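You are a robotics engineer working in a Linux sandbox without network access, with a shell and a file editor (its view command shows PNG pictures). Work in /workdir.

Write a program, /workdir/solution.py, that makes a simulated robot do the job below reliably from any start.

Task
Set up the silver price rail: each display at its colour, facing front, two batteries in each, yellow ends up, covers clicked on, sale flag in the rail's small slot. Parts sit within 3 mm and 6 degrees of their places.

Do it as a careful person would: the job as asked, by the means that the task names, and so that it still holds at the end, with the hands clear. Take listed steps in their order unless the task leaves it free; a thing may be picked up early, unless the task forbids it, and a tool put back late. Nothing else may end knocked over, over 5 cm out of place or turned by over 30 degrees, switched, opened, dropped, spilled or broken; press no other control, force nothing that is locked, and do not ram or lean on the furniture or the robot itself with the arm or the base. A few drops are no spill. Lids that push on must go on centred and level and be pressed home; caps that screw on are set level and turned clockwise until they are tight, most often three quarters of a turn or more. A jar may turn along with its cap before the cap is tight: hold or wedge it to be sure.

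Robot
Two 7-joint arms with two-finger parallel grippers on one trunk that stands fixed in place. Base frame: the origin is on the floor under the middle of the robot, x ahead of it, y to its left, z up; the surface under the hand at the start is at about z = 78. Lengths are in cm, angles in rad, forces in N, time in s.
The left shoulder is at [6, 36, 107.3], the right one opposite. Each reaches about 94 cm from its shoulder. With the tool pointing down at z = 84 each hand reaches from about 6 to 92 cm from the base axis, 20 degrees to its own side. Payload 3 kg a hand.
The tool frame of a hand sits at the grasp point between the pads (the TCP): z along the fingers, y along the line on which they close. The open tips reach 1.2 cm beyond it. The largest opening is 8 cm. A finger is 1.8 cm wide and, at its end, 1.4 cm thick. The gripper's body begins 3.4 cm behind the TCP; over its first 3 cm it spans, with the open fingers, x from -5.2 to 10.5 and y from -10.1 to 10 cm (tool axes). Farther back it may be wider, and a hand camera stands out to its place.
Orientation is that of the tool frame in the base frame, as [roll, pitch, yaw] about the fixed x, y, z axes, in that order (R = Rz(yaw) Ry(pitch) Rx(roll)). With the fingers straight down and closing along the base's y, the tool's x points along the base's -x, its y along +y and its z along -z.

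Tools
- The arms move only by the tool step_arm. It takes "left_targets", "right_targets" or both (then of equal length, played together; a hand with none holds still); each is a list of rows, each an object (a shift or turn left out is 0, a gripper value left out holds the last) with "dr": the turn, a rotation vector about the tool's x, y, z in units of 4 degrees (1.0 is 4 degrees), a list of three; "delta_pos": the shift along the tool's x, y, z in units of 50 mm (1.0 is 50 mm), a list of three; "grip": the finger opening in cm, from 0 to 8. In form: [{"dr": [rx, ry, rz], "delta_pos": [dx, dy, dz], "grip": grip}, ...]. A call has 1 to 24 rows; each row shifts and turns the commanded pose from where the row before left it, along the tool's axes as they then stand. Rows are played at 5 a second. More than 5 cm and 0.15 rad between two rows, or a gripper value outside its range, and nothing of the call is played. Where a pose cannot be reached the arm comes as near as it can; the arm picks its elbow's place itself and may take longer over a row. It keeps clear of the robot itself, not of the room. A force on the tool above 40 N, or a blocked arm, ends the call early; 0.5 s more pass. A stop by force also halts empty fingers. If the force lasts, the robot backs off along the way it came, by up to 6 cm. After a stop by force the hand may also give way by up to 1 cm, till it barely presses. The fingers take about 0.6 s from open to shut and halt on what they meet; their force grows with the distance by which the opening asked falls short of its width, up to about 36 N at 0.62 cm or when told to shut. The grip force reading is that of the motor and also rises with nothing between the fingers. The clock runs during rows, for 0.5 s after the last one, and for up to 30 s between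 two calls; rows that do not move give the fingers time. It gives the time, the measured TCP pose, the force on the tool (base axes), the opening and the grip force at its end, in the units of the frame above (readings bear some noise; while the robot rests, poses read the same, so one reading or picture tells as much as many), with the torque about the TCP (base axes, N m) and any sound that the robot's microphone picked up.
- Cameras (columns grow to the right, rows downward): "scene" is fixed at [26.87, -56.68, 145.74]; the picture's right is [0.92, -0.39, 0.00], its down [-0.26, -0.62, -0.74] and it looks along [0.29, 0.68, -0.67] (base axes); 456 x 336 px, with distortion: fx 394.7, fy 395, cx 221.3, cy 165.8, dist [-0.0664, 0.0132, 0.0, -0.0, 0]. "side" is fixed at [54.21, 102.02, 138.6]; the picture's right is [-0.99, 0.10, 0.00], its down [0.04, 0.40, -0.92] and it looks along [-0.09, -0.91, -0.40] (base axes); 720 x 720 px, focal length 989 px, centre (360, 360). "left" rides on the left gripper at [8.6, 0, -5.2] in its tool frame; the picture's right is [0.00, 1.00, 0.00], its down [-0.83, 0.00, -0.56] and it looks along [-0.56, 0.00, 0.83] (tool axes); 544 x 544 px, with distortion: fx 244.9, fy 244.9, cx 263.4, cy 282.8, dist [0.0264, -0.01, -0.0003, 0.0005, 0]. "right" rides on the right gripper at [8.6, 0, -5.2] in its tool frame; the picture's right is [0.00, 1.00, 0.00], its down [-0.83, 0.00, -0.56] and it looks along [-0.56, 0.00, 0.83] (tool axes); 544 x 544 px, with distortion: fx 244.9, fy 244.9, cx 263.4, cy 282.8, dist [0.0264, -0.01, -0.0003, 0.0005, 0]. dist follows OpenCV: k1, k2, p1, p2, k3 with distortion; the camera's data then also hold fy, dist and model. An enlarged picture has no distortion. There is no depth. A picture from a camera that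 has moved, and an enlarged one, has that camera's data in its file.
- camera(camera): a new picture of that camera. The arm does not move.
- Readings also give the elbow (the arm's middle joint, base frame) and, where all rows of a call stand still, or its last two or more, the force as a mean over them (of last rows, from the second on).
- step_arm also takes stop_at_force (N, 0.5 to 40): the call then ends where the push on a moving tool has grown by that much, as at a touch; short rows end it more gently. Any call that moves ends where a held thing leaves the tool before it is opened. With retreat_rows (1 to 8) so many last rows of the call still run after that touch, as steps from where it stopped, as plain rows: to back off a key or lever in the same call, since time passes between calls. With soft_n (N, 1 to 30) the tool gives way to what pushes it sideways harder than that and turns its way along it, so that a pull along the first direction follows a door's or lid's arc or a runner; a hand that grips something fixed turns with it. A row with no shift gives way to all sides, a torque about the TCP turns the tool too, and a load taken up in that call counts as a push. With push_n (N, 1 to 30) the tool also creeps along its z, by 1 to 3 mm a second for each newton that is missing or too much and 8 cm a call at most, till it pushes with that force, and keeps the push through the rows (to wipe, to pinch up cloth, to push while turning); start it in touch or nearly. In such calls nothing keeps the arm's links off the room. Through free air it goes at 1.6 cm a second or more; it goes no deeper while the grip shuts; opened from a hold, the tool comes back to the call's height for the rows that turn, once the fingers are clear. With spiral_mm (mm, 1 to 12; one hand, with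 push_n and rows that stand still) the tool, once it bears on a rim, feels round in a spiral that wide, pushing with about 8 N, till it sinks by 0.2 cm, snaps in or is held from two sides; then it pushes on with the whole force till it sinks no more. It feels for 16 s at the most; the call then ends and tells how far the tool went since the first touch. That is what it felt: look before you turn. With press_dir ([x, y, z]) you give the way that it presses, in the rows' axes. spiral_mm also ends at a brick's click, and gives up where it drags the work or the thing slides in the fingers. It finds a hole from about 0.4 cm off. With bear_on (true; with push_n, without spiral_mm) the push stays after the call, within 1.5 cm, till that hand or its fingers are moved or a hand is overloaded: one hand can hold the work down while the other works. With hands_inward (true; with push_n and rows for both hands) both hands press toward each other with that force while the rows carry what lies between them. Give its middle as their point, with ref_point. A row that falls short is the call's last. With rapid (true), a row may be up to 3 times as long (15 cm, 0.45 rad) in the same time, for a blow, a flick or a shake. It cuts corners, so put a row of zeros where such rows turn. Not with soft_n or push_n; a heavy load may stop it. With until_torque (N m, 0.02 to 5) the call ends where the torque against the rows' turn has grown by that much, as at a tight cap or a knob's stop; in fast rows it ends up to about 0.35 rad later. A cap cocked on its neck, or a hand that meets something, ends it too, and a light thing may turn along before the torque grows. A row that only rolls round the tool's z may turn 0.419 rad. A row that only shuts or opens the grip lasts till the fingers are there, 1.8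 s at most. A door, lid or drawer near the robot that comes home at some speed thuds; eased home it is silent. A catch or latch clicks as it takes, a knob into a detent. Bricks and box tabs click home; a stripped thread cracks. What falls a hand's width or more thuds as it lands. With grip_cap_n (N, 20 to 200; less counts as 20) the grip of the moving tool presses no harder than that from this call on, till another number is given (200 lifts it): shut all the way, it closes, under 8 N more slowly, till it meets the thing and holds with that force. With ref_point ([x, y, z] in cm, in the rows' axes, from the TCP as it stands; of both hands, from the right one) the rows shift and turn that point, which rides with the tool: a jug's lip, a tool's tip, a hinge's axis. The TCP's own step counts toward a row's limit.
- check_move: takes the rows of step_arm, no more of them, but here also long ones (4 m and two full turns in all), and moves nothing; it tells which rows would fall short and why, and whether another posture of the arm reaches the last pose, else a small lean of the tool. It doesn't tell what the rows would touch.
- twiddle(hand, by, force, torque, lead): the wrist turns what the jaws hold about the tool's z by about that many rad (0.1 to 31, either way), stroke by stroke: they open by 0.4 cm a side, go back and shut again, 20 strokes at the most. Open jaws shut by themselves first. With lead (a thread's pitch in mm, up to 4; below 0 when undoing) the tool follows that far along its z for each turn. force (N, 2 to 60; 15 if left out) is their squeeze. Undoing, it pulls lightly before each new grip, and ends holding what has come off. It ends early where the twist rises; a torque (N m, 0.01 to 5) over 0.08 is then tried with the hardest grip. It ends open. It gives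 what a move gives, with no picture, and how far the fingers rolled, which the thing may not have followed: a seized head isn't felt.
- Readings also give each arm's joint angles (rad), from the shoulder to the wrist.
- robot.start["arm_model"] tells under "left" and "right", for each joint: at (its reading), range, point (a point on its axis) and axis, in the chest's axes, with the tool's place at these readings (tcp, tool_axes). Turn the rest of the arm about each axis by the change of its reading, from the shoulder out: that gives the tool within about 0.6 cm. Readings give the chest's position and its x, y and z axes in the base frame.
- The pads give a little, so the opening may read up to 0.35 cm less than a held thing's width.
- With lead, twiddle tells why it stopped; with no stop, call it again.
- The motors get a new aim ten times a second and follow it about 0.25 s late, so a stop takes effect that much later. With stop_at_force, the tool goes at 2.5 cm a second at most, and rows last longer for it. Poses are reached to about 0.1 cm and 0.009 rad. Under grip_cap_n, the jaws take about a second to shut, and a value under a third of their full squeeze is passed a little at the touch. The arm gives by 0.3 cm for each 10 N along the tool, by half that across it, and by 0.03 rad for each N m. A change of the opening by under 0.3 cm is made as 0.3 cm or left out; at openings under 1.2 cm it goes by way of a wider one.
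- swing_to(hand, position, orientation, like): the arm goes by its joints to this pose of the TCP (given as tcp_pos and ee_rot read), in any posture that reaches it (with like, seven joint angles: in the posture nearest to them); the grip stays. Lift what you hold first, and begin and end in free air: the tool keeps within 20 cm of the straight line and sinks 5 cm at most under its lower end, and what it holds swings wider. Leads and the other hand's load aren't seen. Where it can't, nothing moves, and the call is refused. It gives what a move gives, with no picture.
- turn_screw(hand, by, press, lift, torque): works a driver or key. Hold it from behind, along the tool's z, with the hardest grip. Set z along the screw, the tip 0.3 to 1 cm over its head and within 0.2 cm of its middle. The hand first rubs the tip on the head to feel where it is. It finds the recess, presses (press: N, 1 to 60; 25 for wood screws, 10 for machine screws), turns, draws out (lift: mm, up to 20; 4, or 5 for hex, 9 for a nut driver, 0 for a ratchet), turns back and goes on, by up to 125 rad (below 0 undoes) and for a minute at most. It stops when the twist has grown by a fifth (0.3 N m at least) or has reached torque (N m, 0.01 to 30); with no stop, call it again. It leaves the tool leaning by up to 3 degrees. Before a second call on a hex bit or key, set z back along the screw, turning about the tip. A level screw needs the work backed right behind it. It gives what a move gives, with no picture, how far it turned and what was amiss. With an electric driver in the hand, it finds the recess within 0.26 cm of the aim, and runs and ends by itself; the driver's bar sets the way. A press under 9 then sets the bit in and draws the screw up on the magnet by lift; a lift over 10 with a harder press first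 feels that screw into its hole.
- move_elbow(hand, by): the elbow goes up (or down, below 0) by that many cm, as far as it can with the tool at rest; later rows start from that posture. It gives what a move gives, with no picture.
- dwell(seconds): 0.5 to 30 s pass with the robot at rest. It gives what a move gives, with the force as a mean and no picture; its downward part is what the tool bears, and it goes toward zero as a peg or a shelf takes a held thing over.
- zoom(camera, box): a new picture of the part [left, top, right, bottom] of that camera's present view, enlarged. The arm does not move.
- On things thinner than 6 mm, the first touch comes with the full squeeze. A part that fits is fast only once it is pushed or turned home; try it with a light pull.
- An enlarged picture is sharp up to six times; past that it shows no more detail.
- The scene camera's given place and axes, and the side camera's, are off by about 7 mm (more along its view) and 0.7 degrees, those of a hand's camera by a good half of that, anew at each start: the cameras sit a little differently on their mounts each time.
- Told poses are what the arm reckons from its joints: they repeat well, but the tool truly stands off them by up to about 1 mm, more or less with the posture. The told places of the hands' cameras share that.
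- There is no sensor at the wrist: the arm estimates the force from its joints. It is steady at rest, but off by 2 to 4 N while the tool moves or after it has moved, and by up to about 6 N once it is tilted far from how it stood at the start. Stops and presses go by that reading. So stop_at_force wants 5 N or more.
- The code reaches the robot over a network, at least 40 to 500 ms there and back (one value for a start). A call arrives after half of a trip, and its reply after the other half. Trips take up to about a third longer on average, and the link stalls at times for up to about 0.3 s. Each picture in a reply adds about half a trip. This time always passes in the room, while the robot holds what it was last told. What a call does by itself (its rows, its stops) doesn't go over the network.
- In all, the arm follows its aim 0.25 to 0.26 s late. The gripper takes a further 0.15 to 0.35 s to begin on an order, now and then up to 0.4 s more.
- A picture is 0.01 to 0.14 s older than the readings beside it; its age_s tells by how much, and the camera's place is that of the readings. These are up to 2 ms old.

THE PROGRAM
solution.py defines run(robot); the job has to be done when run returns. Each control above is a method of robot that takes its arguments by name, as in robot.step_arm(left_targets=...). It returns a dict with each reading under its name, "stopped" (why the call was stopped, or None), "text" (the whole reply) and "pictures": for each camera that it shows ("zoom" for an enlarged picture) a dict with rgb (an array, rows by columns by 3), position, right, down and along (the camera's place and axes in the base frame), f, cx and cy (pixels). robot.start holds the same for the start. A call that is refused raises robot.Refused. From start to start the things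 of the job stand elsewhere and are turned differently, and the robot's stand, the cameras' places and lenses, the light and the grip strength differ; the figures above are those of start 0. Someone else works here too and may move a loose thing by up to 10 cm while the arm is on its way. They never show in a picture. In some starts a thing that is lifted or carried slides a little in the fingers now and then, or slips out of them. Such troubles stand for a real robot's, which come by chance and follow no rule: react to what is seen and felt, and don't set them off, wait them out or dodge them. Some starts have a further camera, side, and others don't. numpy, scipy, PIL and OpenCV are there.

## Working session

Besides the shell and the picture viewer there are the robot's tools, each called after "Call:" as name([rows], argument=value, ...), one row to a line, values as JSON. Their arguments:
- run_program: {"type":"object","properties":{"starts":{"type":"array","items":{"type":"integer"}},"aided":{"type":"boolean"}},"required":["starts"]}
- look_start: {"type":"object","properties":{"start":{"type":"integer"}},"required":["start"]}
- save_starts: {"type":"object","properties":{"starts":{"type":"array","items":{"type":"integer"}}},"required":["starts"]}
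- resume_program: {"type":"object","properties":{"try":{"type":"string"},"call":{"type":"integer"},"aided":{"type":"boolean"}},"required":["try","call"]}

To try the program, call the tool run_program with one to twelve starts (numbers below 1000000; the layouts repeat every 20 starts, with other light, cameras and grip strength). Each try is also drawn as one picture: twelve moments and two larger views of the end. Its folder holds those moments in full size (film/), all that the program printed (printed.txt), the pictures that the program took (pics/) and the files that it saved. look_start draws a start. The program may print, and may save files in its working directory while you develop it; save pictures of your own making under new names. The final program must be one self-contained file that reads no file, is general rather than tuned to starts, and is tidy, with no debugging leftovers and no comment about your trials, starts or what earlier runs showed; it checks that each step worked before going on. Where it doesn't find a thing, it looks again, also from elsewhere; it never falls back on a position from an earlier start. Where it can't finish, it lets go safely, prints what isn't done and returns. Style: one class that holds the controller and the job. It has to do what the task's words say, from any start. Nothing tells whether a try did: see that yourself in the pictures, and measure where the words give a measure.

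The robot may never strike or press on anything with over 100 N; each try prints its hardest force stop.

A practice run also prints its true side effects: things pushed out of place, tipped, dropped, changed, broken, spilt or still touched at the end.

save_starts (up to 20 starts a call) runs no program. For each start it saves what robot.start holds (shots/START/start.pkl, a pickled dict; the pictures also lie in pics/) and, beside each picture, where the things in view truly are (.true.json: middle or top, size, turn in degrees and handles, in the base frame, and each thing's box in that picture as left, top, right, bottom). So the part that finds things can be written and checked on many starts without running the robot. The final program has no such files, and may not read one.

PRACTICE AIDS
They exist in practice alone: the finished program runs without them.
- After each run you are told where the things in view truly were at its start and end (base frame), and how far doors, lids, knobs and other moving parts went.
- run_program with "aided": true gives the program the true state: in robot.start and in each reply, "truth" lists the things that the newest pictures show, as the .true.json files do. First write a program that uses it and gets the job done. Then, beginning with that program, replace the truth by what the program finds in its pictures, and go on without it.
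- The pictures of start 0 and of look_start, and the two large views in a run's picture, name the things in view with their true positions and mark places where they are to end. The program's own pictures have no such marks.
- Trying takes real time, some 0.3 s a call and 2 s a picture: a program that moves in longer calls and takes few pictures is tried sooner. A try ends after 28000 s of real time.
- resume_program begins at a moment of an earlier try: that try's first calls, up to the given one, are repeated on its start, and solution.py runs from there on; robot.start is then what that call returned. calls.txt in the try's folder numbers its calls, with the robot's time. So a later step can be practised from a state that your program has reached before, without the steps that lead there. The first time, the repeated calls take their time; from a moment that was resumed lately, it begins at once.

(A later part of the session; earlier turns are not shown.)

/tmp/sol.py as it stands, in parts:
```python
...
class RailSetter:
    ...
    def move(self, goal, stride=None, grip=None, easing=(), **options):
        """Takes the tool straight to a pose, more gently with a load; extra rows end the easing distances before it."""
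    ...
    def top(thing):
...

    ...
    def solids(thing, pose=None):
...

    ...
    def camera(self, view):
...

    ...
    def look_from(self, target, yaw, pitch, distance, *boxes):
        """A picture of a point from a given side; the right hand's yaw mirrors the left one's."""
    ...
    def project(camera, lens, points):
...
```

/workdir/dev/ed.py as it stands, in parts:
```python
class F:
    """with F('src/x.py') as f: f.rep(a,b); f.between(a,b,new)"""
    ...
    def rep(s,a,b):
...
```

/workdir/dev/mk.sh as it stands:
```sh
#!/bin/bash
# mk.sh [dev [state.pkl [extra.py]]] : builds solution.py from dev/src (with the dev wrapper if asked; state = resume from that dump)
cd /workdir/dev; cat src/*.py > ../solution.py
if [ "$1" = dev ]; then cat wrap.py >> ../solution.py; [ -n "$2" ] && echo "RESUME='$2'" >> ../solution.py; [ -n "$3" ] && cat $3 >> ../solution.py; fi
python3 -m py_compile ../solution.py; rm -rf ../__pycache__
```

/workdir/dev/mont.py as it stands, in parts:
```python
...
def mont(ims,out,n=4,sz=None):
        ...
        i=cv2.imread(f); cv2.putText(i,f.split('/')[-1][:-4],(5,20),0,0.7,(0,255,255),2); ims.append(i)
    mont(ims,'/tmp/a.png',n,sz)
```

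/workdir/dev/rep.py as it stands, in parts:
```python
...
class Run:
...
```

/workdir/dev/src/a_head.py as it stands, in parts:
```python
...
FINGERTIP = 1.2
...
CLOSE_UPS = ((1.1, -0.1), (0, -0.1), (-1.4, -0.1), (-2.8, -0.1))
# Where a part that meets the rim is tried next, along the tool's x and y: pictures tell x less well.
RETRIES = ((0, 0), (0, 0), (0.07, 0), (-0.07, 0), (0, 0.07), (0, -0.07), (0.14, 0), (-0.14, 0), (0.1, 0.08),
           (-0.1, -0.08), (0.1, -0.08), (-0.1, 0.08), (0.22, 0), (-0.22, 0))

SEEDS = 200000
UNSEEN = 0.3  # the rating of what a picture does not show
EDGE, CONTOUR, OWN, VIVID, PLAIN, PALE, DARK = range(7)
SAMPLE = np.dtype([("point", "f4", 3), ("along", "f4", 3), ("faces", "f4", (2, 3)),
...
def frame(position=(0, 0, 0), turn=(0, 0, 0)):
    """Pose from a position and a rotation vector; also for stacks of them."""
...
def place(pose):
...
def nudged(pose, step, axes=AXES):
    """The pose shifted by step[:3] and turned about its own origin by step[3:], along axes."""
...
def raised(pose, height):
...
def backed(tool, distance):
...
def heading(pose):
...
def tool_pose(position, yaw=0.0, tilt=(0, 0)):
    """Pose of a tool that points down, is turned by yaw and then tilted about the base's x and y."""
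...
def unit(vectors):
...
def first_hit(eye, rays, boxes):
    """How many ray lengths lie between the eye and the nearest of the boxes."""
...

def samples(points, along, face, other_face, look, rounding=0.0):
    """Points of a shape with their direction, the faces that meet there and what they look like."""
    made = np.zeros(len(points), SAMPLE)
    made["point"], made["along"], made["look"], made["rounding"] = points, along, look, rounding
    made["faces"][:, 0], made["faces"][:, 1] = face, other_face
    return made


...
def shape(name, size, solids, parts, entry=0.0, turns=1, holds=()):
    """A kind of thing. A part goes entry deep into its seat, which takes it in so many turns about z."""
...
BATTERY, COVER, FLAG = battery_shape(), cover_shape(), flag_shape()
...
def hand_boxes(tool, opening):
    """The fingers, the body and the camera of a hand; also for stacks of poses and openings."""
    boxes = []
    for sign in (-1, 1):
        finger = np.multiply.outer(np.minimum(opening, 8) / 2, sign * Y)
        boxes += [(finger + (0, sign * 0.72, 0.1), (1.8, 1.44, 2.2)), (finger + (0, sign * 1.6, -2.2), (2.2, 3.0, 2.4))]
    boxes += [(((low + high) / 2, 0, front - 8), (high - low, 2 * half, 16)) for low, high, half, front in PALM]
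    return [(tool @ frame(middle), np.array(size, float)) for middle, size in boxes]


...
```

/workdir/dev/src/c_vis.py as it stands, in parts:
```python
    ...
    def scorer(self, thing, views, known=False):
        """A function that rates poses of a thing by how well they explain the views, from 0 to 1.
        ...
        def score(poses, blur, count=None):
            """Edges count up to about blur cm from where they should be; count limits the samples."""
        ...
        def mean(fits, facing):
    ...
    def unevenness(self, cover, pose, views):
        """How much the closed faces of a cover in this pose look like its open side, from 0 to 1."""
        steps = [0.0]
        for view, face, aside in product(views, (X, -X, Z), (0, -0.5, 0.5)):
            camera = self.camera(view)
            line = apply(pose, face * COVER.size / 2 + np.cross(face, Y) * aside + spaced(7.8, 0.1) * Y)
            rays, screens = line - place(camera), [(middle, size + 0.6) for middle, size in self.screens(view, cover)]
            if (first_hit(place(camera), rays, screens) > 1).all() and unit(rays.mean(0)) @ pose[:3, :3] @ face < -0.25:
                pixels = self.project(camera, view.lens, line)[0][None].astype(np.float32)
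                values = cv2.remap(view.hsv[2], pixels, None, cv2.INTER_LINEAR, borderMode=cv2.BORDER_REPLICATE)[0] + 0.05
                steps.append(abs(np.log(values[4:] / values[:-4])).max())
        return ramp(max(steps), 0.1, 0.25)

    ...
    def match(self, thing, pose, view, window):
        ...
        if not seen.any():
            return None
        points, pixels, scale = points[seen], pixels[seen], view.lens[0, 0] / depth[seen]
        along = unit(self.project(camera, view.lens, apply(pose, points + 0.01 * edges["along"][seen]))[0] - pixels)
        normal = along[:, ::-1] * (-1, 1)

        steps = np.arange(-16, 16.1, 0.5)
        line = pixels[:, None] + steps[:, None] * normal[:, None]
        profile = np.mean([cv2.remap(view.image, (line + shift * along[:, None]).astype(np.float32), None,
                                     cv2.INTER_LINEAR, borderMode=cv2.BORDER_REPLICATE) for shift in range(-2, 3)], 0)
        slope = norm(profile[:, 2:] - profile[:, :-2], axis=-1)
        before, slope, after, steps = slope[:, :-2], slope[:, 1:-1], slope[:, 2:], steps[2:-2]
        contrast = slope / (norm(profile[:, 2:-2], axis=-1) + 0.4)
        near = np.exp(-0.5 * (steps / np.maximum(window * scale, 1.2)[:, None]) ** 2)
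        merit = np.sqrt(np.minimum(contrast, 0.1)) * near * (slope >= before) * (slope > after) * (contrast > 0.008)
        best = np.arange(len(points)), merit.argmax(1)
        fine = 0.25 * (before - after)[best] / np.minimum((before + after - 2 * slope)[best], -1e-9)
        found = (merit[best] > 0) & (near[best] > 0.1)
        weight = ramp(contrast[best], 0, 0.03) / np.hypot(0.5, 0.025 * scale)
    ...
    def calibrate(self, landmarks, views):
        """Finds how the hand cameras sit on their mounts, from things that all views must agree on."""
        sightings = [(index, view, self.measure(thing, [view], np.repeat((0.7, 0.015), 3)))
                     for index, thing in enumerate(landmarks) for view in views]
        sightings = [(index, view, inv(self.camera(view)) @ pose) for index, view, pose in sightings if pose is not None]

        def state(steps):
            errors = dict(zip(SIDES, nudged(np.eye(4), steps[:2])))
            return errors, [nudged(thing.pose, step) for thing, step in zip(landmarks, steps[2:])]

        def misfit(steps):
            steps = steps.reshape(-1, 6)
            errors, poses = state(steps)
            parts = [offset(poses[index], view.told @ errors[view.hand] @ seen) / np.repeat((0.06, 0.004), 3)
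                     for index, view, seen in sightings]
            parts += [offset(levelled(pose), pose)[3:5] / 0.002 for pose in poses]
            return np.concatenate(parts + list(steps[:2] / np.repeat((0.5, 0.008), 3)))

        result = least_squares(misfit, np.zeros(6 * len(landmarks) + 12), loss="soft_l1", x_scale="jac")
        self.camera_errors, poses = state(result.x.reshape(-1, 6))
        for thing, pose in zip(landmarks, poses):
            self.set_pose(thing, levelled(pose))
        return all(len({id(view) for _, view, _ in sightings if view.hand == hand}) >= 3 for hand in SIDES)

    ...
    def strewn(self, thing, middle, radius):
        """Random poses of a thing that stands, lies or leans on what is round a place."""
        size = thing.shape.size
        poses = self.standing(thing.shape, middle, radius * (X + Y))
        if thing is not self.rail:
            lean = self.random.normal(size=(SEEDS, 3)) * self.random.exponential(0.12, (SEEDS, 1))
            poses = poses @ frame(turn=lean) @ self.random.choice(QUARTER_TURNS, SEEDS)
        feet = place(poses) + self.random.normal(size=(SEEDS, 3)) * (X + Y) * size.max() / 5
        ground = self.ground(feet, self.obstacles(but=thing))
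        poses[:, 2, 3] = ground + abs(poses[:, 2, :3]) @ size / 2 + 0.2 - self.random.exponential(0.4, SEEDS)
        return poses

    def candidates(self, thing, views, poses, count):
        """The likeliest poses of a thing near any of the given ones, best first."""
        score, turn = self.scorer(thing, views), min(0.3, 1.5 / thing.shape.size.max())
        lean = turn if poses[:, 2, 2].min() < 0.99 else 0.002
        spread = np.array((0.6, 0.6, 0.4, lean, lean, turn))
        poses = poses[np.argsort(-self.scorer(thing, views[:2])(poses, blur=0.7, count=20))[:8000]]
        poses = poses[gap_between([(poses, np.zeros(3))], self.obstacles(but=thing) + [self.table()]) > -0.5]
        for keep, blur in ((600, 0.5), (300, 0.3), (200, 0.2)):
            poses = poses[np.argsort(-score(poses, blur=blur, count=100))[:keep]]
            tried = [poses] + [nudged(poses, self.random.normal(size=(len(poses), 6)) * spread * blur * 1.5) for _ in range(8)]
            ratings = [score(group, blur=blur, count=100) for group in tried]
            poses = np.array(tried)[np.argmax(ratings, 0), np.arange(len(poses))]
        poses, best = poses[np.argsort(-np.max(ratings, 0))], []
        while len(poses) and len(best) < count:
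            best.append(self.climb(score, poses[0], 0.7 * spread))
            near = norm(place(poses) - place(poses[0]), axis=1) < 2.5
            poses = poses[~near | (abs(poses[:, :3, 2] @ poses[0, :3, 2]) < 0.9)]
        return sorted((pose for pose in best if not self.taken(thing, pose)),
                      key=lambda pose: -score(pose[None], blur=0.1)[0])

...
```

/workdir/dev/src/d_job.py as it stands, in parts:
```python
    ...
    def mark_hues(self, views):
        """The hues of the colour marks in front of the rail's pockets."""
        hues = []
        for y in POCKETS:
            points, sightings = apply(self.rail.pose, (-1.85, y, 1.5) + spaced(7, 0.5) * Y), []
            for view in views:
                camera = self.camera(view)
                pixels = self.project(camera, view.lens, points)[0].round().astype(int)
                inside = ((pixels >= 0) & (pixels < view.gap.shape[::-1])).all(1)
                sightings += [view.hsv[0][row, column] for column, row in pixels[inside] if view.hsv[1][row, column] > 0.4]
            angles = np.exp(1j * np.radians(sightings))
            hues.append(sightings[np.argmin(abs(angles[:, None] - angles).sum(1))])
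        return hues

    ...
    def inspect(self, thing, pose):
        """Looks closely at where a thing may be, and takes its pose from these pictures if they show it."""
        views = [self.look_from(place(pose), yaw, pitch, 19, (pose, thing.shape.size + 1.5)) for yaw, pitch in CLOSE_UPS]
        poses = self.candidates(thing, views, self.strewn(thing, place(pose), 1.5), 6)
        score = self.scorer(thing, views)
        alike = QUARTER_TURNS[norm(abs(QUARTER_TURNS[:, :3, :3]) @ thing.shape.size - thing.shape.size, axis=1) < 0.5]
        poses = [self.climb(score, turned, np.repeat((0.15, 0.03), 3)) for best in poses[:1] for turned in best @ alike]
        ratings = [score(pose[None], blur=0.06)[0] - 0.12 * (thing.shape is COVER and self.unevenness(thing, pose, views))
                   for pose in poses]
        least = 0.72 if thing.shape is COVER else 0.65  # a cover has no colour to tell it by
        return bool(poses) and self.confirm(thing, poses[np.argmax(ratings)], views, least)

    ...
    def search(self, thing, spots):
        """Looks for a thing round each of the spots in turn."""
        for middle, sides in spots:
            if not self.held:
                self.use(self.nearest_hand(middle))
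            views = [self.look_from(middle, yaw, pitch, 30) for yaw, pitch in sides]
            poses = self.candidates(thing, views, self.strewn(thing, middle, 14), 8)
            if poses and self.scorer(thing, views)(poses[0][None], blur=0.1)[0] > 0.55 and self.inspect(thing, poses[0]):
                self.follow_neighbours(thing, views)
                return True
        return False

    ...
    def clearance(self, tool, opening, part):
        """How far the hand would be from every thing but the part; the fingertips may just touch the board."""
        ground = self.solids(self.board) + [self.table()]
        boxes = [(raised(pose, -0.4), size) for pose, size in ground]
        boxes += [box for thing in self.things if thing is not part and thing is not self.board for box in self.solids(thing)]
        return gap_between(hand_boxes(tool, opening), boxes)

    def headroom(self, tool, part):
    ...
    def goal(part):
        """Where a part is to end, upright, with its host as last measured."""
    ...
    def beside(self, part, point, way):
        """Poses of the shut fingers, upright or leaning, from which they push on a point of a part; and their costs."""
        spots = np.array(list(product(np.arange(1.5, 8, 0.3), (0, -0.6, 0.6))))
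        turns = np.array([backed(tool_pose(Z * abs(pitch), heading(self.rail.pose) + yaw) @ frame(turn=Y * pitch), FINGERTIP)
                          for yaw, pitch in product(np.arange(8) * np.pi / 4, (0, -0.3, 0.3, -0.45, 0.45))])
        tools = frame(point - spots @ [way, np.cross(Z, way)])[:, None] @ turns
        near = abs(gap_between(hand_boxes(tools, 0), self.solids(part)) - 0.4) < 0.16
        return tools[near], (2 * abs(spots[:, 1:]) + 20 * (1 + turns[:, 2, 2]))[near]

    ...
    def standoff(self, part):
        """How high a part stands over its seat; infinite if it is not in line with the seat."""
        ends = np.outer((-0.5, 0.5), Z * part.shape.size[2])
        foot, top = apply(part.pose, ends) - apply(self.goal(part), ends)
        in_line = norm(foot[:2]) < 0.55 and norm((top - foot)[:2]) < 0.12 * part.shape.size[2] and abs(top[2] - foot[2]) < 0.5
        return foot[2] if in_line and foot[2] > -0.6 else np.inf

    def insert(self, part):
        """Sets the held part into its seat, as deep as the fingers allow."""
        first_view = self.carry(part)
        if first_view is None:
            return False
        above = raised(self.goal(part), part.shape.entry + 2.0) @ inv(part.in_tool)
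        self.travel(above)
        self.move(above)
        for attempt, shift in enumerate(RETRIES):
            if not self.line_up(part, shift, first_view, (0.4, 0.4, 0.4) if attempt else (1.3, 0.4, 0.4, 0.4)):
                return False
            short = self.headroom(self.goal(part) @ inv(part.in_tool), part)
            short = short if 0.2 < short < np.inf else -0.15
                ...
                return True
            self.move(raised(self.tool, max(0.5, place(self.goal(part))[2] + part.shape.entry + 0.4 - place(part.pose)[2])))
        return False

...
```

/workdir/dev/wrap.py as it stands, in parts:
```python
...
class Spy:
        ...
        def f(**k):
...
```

Call:
resume_program(try="050_start2", call=343, aided=true)

```text
start 2: the program ran to its end; ended at 785 s after 55 calls; force stops 0; side effects: none; picture: runs/055_start2/film.png
truly, at the start (base frame, cm): price display middle [43.5, 9.1, 82.0], turned -90.0 degrees; battery middle [43.0, -11.0, 81.9], turned -90.0 degrees; battery middle [43.0, -15.5, 81.9], turned -90.0 degrees; price display middle [43.5, -2.3, 82.0], turned -90.0 degrees; battery middle [43.0, -20.0, 81.9], turned -90.0 degrees; battery middle [38.0, -11.0, 81.9], turned -90.0 degrees; price display middle [43.5, 20.5, 82.0], turned -90.0 degrees; battery middle [38.0, -15.5, 81.9], turned -90.0 degrees; battery middle [38.0, -20.0, 81.9], turned -90.0 degrees; sale flag middle [51.8, -18.5, 83.6], turned -90.0 degrees; battery cover middle [35.8, 8.6, 80.4], turned -117.0 degrees; battery cover middle [37.5, -2.3, 80.4], turned -90.0 degrees; battery cover middle [37.8, 21.4, 80.4], turned -105.0 degrees; crumpled paper middle [63.1, -0.5, 79.6]; price rail middle [52.5, 6.0, 80.9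], turned -90.0 degrees; parts board middle [45.3, 1.5, 79.6], turned -90.0 degrees
truly, at the end (base frame, cm): price display middle [52.5, 18.5, 84.4], turned -90.0 degrees; battery middle [52.5, 16.6, 86.6], turned 11.0 degrees; battery middle [52.5, 6.5, 86.6], turned -35.0 degrees; price display middle [52.5, 8.5, 84.4], turned -90.0 degrees; battery middle [52.5, -3.6, 86.6], turned -134.0 degrees; battery middle [52.5, 20.5, 86.6], turned -90.0 degrees; price display middle [52.5, -1.5, 84.4], turned -90.0 degrees; battery middle [52.5, 10.5, 86.6], turned -82.0 degrees; battery middle [52.5, 0.5, 86.6], turned -45.0 degrees; sale flag middle [51.7, -18.5, 83.6], turned -90.0 degrees; battery cover middle [35.8, 8.6, 80.4], turned -117.0 degrees; battery cover middle [37.5, -2.3, 80.4], turned -90.0 degrees; battery cover middle [37.8, 21.4, 80.4], turned -105.0 degrees
truly, parts that move: spray bottle trigger turns from 0 (shut) to 20 (open) degrees: -0 at the start, -0 to -0 on the way, -0 at the end; right bench drawer slides from 0 (shut) to 380 (open) mm: 0 at the start, 0 to 0 on the way, 0 at the end
bR1 pass@7 ok pass@20 ok; The price rail is set up.
real 216 cpu 12 pics 15
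```

```bash
cd /workdir/dev; python3 - <<'E'
from rep import *
from mont import mont
ims=[]
for s in (1,3,4,6,8,9,11):
    R=Run(f'050_start{s}')
    T=[t for t in R.V[-1]['truth'] if t['name']=='sale flag']
    print(s,T and (T[0]['yaw'],T[0]['centre']))
    im=cv2.resize(cv2.imread(R.files[-1]),(400,400)); cv2.putText(im,f"{s} yaw {T and T[0]['yaw']}",(5,25),0,0.8,(0,255,255),2); ims.append(im)
mont(ims,'/tmp/a.png',4)
E
```

```text
1 (-90.0, [62.5, 1.0, 85.8])
3 (-90.0, [57.5, -14.0, 85.8])
4 (-90.0, [62.5, -9.0, 85.8])
6 (-90.0, [57.5, 1.0, 85.8])
8 (90.0, [62.5, -4.0, 85.8])
9 (-90.0, [67.5, -14.0, 85.8])
11 (90.0, [52.6, -4.0, 85.8])
```

View /tmp/a.png

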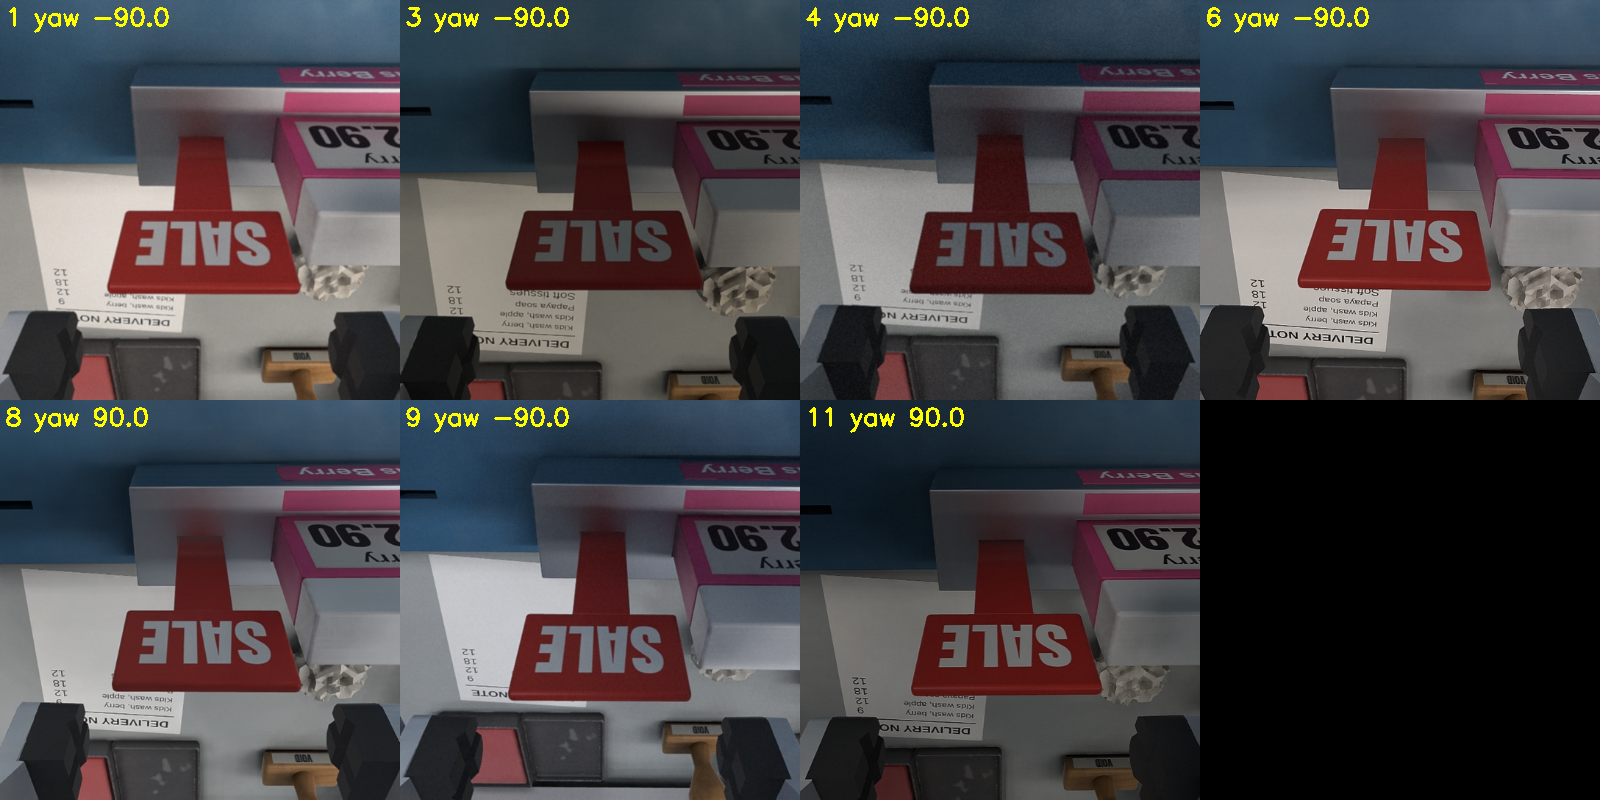

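```bash
cd /workdir/dev; python3 - <<'E'
from ed import F
with F('src/a_head.py') as f:
    f.rep("# Where a part that meets the rim is tried next, along the tool's x and y: pictures tell x less well.",
          "# Shifts along the tool's x and y with which a part is offered to its seat, one after the other.")
    f.rep("RETRIES = ((0, 0), (0, 0), (0.07, 0), (-0.07, 0), (0, 0.07), (0, -0.07), (0.14, 0), (-0.14, 0), (0.1, 0.08),\n           (-0.1","OFFERS = ((0, 0), (0, 0), (0.07, 0), (-0.07, 0), (0, 0.07), (0, -0.07), (0.14, 0), (-0.14, 0), (0.1, 0.08),\n          (-0.1")
    f.rep("SEEDS = 200000\n","SEEDS = 200000  # random poses with which a search begins\n")
    f.rep("EDGE, CONTOUR, OWN, VIVID, PLAIN, PALE, DARK = range(7)","# What a sample of a shape looks like: two kinds of edges, then spots, the first in the thing's own colour.\nEDGE, CONTOUR, OWN, VIVID, PLAIN, PALE, DARK = range(7)")
    f.rep("""        boxes += [(finger + (0, sign * 0.72, 0.1), (1.8, 1.44, 2.2)), (finger + (0, sign * 1.6, -2.2), (2.2, 3.0, 2.4))]
""","""        boxes += [(finger + (0, sign * 0.72, 0.1), (1.8, 1.44, 2.2)),
                  (finger + (0, sign * 1.6, -2.2), (2.2, 3.0, 2.4))]
""")
with F('src/c_vis.py') as f:
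    f.rep("""            if (first_hit(place(camera), rays, screens) > 1).all() and unit(rays.mean(0)) @ pose[:3, :3] @ face < -0.25:
                pixels = self.project(camera, view.lens, line)[0][None].astype(np.float32)
                values = cv2.remap(view.hsv[2], pixels, None, cv2.INTER_LINEAR, borderMode=cv2.BORDER_REPLICATE)[0] + 0.05
""","""            facing = unit(rays.mean(0)) @ pose[:3, :3] @ face < -0.25
            if facing and (first_hit(place(camera), rays, screens) > 1).all():
                values = picked(view.hsv[2], self.project(camera, view.lens, line)[0][None])[0] + 0.05
""")
    f.rep("""        profile = np.mean([cv2.remap(view.image, (line + shift * along[:, None]).astype(np.float32), None,
                                     cv2.INTER_LINEAR, borderMode=cv2.BORDER_REPLICATE) for shift in range(-2, 3)], 0)
""","""        profile = np.mean([picked(view.image, line + shift * along[:, None]) for shift in range(-2, 3)], 0)
""")
    f.rep("""        sightings = [(index, view, inv(self.camera(view)) @ pose) for index, view, pose in sightings if pose is not None]
""","""        sightings = [(index, view, inv(self.camera(view)) @ pose)
                     for index, view, pose in sightings if pose is not None]
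""")
    f.rep("""            tried = [poses] + [nudged(poses, self.random.normal(size=(len(poses), 6)) * spread * blur * 1.5) for _ in range(8)]
""","""            steps = self.random.normal(size=(8, len(poses), 6)) * spread * blur * 1.5
            tried = [poses] + [nudged(poses, step) for step in steps]
""")
with F('src/a_head.py') as f:
    f.rep('''def samples(points''','''def picked(image, pixels):
    """The values of an image at a grid of points that may lie between its pixels."""
    return cv2.remap(image, pixels.astype(np.float32), None, cv2.INTER_LINEAR, borderMode=cv2.BORDER_REPLICATE)


def samples(points''')
with F('src/d_job.py') as f:
    f.rep("enumerate(RETRIES)","enumerate(OFFERS)")
    f.rep("""                sightings += [view.hsv[0][row, column] for column, row in pixels[inside] if view.hsv[1][row, column] > 0.4]
""","""                hue, saturation, _ = view.hsv
                sightings += [hue[row, column] for column, row in pixels[inside] if saturation[row, column] > 0.4]
""")
    f.rep("""        views = [self.look_from(place(pose), yaw, pitch, 19, (pose, thing.shape.size + 1.5)) for yaw, pitch in CLOSE_UPS]
""","""        size = thing.shape.size
        views = [self.look_from(place(pose), yaw, pitch, 19, (pose, size + 1.5)) for yaw, pitch in CLOSE_UPS]
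""")
    f.rep("@ thing.shape.size - thing.shape.size, axis=1)","@ size - size, axis=1)")
    f.rep("""        ratings = [score(pose[None], blur=0.06)[0] - 0.12 * (thing.shape is COVER and self.unevenness(thing, pose, views))
                   for pose in poses]
        least = 0.72 if thing.shape is COVER else 0.65  # a cover has no colour to tell it by
""","""        ratings, least = [score(pose[None], blur=0.06)[0] for pose in poses], 0.65
        if thing.shape is COVER:  # it has no colour to tell it by, and only its open side tells which way up it is
            ratings = [rating - 0.12 * self.unevenness(thing, pose, views) for rating, pose in zip(ratings, poses)]
            least = 0.72
""")
    f.rep("""            if poses and self.scorer(thing, views)(poses[0][None], blur=0.1)[0] > 0.55 and self.inspect(thing, poses[0]):
""","""            likely = poses and self.scorer(thing, views)(poses[0][None], blur=0.1)[0] > 0.55
            if likely and self.inspect(thing, poses[0]):
""")
    f.rep("""        boxes += [box for thing in self.things if thing is not part and thing is not self.board for box in self.solids(thing)]
""","""        boxes += [box for thing in self.things if thing is not part and thing is not self.board
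                  for box in self.solids(thing)]
""")
    f.rep("""        turns = np.array([backed(tool_pose(Z * abs(pitch), heading(self.rail.pose) + yaw) @ frame(turn=Y * pitch), FINGERTIP)
                          for yaw, pitch in product(np.arange(8) * np.pi / 4, (0, -0.3, 0.3, -0.45, 0.45))])
""","""        yaws = heading(self.rail.pose) + np.arange(8) * np.pi / 4
        turns = np.array([backed(tool_pose(Z * abs(pitch), yaw) @ frame(turn=Y * pitch), FINGERTIP)
                          for yaw, pitch in product(yaws, (0, -0.3, 0.3, -0.45, 0.45))])
""")
    f.rep("""        in_line = norm(foot[:2]) < 0.55 and norm((top - foot)[:2]) < 0.12 * part.shape.size[2] and abs(top[2] - foot[2]) < 0.5
        return foot[2] if in_line and foot[2] > -0.6 else np.inf
""","""        upright = norm((top - foot)[:2]) < 0.12 * part.shape.size[2] and abs(top[2] - foot[2]) < 0.5
        return foot[2] if upright and norm(foot[:2]) < 0.55 and foot[2] > -0.6 else np.inf
""")
    f.rep("""            self.move(raised(self.tool, max(0.5, place(self.goal(part))[2] + part.shape.entry + 0.4 - place(part.pose)[2])))
""","""            depth = place(self.goal(part))[2] + part.shape.entry - place(part.pose)[2]
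            self.move(raised(self.tool, max(0.5, depth + 0.4)))
""")
E
awk 'length>120{print FILENAME": "FNR": "length}' src/*.py; ./mk.sh; timeout 500 python3 c9.py 050_start6 046_start3; cat c7.py
```

```text
050_start6 T0.90/0.75(-0.9) T0.91/0.89(-0.9) T0.89/0.89(1.0) T0.91/0.80(-0.9) T0.90/0.79(-0.9) T0.93/0.91(-0.9) T0.89/0.90(1.0)
046_start3 T0.90/0.89(0.8) T0.89/0.89(0.9) T0.90/0.90(0.9) T0.90/0.89(0.9) T0.91/0.91(0.9) T0.93/0.93(0.7) T0.87/0.87(-0.0) T0.88/0.89(-0.0) T0.90/0.89(-0.0) T0.86/0.87(0.0) T0.83/0.83(0.0) T0.84/0.79(0.0) T0.88/0.87(0.0) T0.90/0.81(-0.9) T0.90/0.82(-0.9)
# replay the stock-taking on logged survey views
from rep import *
for name in sys.argv[1:]:
    R=Run(name); k=next(i for i,m in enumerate(R.M) if m['thing'][1]=='display')
    c,th,vs,r=R.case(k); c.things=c.things[:2]
    allv=[R.view(n) for n in range(r['views'][0],r['views'][0]+10)]
    for v in allv: v.load=None
    hues=c.mark_hues(allv); o=[]
    for shape,hue,n in [(DISPLAY,h,1) for h in hues]+[(FLAG,RED,1),(BATTERY,YELLOW,6),(COVER,None,3)]:
        F=c.discover(shape,hue,vs,apply(c.board.pose,(0,0,-0.7)),(15,28,1.0),n)
        for t in F:
            p=apply(inv(c.rail.pose),place(t.pose))
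            o.append('%s%.2f'%(shape.name[0],c.scorer(t,vs)(t.pose[None],blur=0.06)[0])+('(%.0f,%.0f,%+.0f)'%(p[0],p[1],t.pose[0,0]) if shape in (DISPLAY,FLAG) else '' if shape is COVER or min(abs(p[0]+9.5),abs(p[0]+14.5))+min(abs(p[1]+np.array([17,21.5,26])))<0.8 else 'BAD'))
        if len(F)<n: o.append('MISSING')
    print(name[4:],*o,flush=True)
```

```bash
cd /workdir/dev; rm -rf src_v6; cp -r src src_v6; ./mk.sh dev "" stress.py
```

```text
(no output)
```

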